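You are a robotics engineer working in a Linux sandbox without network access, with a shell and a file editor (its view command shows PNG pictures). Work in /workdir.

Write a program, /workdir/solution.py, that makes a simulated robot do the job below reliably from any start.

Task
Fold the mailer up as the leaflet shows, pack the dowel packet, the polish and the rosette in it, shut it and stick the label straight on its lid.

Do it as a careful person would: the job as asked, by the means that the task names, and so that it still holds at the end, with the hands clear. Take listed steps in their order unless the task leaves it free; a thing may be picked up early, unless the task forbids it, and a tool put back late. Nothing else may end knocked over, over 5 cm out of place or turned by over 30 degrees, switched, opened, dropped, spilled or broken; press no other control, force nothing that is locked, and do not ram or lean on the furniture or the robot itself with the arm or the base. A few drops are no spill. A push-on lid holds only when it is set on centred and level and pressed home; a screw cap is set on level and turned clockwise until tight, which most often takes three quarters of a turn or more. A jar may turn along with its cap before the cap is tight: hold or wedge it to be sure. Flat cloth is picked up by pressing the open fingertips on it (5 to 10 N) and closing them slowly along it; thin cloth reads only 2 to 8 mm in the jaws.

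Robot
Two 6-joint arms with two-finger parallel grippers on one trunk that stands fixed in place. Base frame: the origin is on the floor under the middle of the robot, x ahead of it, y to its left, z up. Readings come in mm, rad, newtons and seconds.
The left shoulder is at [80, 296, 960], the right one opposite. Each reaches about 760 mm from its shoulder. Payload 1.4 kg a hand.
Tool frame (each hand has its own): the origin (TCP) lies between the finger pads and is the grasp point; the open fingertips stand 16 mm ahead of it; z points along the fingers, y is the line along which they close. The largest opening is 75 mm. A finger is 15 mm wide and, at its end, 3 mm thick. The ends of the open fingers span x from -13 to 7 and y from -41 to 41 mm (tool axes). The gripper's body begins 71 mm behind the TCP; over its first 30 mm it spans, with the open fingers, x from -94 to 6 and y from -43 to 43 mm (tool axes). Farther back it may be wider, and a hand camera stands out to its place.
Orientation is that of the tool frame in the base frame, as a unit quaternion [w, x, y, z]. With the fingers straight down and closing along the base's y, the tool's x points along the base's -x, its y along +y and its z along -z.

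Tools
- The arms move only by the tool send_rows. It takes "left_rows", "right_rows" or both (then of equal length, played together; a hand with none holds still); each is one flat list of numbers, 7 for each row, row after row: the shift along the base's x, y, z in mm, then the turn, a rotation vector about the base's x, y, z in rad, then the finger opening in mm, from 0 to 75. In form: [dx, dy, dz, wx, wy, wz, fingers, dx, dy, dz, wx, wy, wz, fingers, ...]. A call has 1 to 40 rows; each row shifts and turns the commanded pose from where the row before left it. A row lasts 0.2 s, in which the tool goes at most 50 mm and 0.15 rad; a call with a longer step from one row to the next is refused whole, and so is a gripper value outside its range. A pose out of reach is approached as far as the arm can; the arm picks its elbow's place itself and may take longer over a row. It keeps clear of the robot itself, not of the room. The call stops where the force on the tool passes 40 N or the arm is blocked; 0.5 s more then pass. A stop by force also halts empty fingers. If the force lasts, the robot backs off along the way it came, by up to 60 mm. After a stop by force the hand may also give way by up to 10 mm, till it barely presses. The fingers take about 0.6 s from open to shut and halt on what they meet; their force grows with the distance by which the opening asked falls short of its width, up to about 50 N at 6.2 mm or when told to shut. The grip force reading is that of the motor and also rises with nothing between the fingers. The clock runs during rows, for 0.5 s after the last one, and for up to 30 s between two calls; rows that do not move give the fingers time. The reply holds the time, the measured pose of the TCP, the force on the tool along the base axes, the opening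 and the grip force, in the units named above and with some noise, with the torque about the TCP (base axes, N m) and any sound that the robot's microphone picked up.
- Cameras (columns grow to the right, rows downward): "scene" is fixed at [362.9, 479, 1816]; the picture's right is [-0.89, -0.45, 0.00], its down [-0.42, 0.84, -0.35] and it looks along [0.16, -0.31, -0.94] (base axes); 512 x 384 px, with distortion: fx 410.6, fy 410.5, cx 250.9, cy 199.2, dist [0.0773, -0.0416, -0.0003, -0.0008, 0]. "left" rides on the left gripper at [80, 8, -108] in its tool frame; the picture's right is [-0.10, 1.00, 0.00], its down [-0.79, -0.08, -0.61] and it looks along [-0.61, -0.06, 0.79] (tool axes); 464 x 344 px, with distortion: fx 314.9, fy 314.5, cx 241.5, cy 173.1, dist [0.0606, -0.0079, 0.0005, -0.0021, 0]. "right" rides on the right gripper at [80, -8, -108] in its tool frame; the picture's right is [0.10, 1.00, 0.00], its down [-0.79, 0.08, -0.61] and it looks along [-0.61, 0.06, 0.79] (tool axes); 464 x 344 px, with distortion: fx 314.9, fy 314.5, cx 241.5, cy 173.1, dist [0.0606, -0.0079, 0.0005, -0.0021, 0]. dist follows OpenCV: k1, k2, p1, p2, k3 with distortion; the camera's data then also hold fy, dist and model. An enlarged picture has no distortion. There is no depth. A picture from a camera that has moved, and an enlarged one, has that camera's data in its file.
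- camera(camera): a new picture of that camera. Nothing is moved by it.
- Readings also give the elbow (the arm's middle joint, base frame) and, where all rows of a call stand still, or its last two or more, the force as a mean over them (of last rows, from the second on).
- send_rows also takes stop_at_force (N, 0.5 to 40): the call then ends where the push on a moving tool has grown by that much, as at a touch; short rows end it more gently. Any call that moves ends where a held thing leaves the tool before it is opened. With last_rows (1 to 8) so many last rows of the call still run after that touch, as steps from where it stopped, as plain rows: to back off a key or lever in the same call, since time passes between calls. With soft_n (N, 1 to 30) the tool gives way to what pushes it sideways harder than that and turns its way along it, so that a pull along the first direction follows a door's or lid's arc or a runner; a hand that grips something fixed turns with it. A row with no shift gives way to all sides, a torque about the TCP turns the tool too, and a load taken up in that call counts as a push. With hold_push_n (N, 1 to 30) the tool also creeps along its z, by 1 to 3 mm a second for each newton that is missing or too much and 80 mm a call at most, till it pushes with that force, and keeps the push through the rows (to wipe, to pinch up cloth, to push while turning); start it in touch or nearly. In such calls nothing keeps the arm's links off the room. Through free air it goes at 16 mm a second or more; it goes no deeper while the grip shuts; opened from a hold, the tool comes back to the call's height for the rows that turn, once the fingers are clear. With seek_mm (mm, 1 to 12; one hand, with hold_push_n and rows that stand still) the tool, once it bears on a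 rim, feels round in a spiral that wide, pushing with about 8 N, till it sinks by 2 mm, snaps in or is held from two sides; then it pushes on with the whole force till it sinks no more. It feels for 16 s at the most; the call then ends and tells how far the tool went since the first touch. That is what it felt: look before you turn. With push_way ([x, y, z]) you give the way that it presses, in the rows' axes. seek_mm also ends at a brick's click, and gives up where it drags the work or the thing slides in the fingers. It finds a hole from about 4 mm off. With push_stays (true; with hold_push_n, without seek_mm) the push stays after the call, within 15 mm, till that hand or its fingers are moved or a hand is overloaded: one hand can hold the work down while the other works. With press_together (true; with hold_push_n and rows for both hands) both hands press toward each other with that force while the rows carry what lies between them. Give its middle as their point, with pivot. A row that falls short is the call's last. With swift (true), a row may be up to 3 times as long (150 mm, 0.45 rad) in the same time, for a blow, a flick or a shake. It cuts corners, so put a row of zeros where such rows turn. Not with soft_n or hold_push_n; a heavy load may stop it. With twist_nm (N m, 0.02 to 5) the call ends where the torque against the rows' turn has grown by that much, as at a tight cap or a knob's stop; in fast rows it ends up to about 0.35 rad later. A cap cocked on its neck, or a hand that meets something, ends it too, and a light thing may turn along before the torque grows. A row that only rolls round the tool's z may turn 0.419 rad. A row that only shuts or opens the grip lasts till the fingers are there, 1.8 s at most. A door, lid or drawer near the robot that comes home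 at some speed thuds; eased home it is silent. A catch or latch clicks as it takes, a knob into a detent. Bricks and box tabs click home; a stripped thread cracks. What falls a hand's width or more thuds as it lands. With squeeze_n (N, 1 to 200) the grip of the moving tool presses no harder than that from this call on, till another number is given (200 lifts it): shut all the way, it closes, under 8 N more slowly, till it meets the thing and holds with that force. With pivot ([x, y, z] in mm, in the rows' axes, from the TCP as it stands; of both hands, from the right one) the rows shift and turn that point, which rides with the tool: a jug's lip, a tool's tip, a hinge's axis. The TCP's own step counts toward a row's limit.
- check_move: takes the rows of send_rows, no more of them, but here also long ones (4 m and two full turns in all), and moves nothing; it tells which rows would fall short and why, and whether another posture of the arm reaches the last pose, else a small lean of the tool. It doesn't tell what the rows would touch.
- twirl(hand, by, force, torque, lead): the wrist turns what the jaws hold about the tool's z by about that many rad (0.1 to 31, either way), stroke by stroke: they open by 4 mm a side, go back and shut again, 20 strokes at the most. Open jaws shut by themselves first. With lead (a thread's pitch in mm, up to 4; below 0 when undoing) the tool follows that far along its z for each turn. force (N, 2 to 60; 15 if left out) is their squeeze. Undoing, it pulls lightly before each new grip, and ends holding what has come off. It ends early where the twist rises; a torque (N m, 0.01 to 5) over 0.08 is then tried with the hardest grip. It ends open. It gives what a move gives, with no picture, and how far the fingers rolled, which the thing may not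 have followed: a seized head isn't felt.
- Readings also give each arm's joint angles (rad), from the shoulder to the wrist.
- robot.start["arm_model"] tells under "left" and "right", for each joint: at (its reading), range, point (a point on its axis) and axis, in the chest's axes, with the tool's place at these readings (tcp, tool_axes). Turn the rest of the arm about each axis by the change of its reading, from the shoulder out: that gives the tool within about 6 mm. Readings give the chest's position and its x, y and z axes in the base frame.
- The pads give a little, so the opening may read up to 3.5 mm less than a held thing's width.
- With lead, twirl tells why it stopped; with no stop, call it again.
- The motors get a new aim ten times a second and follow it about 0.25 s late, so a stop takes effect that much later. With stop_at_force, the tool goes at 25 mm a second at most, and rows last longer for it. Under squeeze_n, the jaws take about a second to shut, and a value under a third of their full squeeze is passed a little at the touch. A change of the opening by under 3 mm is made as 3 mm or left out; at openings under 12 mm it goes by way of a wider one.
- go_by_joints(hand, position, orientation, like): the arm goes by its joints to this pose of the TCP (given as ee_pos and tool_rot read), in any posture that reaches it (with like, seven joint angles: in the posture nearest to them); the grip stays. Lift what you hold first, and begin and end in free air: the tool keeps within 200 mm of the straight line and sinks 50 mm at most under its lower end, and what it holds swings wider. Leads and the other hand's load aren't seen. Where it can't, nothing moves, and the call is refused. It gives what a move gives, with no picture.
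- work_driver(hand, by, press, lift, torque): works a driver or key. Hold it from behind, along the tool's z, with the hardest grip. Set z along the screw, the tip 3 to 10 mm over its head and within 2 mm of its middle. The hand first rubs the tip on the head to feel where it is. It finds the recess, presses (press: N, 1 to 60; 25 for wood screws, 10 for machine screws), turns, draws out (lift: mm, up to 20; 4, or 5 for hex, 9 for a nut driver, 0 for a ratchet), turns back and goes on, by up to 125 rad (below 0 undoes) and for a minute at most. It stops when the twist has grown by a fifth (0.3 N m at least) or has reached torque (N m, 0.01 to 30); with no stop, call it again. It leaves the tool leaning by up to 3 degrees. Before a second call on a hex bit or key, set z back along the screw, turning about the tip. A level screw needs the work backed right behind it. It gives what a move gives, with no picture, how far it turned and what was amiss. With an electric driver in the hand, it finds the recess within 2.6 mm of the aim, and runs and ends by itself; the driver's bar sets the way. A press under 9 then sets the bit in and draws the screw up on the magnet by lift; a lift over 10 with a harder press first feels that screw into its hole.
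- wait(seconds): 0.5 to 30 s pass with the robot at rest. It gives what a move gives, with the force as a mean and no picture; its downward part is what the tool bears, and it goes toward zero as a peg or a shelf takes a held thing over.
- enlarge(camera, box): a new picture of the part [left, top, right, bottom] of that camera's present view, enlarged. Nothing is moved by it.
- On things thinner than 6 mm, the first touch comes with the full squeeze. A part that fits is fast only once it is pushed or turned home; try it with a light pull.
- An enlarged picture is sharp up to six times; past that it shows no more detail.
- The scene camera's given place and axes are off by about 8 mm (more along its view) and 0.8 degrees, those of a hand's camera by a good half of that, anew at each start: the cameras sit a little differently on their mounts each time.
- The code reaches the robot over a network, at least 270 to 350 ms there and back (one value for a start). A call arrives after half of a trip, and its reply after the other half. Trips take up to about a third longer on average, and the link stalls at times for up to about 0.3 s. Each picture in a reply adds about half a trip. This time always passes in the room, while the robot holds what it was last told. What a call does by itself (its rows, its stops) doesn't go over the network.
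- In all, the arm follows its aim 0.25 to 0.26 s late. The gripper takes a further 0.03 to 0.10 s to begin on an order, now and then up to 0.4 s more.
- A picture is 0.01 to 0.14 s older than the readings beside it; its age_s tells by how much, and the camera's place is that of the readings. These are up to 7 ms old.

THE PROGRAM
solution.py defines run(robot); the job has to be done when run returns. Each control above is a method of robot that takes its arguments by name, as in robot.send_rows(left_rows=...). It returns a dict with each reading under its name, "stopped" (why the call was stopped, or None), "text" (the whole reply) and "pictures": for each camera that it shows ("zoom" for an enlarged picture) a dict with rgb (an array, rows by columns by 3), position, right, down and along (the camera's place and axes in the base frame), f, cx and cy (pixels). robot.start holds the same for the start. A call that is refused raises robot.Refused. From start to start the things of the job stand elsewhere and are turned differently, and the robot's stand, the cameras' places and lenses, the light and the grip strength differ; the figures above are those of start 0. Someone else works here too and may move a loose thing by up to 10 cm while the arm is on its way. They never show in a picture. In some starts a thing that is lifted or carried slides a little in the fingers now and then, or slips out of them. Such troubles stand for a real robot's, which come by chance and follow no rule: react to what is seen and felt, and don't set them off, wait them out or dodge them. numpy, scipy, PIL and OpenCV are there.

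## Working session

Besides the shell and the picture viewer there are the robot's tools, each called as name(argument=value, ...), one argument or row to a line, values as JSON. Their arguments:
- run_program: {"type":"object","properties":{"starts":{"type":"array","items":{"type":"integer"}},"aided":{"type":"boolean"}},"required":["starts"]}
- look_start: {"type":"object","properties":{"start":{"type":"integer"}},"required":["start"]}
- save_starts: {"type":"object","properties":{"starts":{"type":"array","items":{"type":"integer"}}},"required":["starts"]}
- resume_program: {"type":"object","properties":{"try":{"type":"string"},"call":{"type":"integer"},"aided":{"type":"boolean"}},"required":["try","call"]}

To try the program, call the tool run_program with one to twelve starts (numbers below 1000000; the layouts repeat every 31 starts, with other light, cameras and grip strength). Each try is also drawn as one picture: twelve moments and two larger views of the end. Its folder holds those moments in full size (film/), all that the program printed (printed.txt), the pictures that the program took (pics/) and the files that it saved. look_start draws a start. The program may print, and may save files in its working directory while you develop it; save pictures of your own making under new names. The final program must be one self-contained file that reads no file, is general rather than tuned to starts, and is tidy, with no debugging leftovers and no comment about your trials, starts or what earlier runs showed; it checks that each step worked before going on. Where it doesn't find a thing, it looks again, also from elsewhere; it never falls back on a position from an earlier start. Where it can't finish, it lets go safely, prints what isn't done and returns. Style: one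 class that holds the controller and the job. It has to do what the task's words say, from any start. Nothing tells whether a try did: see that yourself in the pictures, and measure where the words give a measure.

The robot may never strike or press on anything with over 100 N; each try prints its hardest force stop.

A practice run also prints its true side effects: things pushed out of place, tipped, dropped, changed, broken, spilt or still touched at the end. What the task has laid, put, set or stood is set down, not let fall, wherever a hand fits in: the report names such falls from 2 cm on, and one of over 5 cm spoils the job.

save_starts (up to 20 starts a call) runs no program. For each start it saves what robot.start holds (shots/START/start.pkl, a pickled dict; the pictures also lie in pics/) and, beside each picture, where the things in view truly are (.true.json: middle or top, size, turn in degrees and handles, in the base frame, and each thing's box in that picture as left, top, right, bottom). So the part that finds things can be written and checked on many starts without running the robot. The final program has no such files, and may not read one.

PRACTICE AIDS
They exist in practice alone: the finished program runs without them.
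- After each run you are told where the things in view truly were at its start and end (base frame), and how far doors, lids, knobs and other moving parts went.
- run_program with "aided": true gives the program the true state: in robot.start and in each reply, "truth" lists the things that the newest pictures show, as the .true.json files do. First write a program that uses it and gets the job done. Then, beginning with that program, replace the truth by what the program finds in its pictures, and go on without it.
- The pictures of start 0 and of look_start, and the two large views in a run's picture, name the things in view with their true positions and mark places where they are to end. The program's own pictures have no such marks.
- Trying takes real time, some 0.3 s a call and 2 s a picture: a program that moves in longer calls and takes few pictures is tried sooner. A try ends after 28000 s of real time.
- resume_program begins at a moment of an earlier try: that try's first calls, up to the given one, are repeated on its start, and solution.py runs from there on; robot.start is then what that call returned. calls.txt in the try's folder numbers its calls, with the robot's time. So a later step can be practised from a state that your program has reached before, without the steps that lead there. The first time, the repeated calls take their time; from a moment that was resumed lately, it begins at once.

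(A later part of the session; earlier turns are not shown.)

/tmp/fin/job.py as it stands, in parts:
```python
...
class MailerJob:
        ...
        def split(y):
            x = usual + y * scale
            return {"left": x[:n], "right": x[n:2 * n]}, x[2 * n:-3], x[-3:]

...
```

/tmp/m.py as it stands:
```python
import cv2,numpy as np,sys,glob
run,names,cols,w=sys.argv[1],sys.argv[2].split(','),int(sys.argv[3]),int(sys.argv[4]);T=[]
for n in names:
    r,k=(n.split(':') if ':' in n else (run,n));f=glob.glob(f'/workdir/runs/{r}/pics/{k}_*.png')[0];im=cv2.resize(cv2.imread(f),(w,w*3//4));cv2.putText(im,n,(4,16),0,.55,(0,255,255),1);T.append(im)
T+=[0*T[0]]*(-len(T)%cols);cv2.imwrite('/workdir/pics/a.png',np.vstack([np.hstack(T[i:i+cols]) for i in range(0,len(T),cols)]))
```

```bash
cd /workdir; ls runs/106_start129/pics | grep -E '^(7[2-6][0-9])_.*png' | tr '\n' ' '; echo; ls runs/106_start134/pics | grep -E '^(9[6-9][0-9]|10[0-2][0-9])_.*png' | tr '\n' ' '; python3 /tmp/m.py 106_start129 733,739,745,753,106_start134:976,106_start134:987,106_start134:999,106_start134:1004 4 400
```

```text
721_right.png 750_zoom.png 751_zoom.png 752_scene.png 754_right.png 756_scene.png 758_left.png 766_zoom.png 767_zoom.png 768_scene.png 
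1004_right.png 1014_zoom.png 1015_zoom.png 1016_scene.png 1018_right.png 1021_right.png 1026_right.png 970_zoom.png 972_right.png 974_right.png 976_zoom.png 977_scene.png 979_right.png 981_scene.png 983_right.png 992_zoom.png 993_zoom.png 994_scene.png 996_right.png 999_right.png Traceback (most recent call last):
  File "/tmp/m.py", line 4, in <module>
    r,k=(n.split(':') if ':' in n else (run,n));f=glob.glob(f'/workdir/runs/{r}/pics/{k}_*.png')[0];im=cv2.resize(cv2.imread(f),(w,w*3//4));cv2.putText(im,n,(4,16),0,.55,(0,255,255),1);T.append(im)
                                                  ~~~~~~~~~~~~~~~~~~~~~~~~~~~~~~~~~~~~~~~~~~~~~~^^^
IndexError: list index out of range
```

View /workdir/pics/a.png

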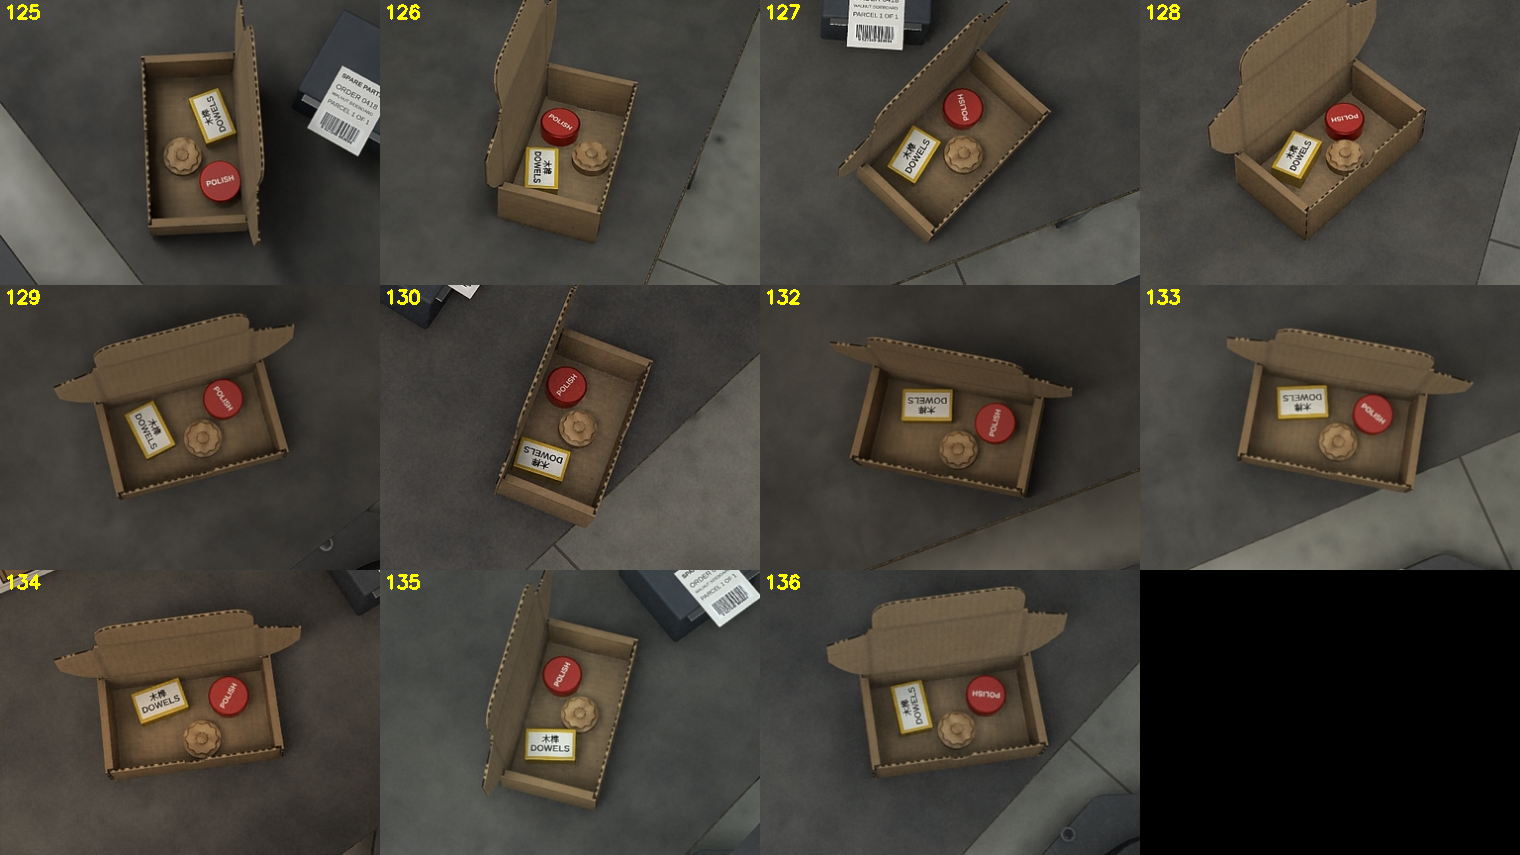

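```bash
cd /workdir; python3 - <<'E'
import glob,os,subprocess
names=[]
for d,calls in (('106_start129',(733,739,744,750)),('106_start134',(976,987,999,1004))):
    fs=sorted((os.path.basename(f) for f in glob.glob(f'runs/{d}/pics/*.png')),key=lambda s:int(s.split('_')[0]))
    fs=[f for f in fs if int(f.split('_')[0])>0]
    cs=[int(l.split()[0]) for l in open(f'runs/{d}/calls.txt') if l.split()[3] in('camera','enlarge')]
    m=dict(zip(cs,fs)); print(d,len(cs),len(fs),[(c,m[c]) for c in calls])
    names+=[f"{d}:{m[c].split('_')[0]}" for c in calls]
subprocess.run(['python3','/tmp/m.py','x',','.join(names),'4','400'])
E
```

```text
106_start129 186 186 [(733, '794_right.png'), (739, '800_right.png'), (744, '805_zoom.png'), (750, '811_right.png')]
106_start134 289 289 [(976, '1040_right.png'), (987, '1051_right.png'), (999, '1063_right.png'), (1004, '1068_right.png')]
```

View /workdir/pics/a.png

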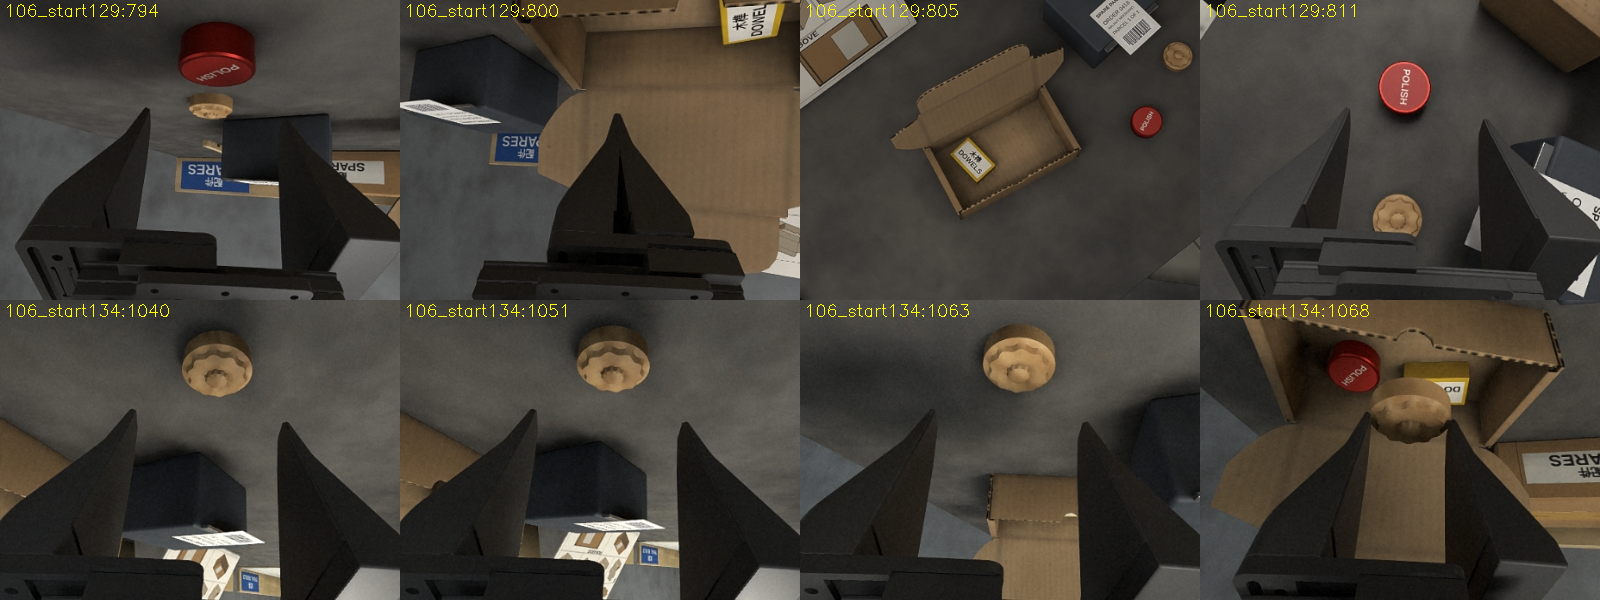

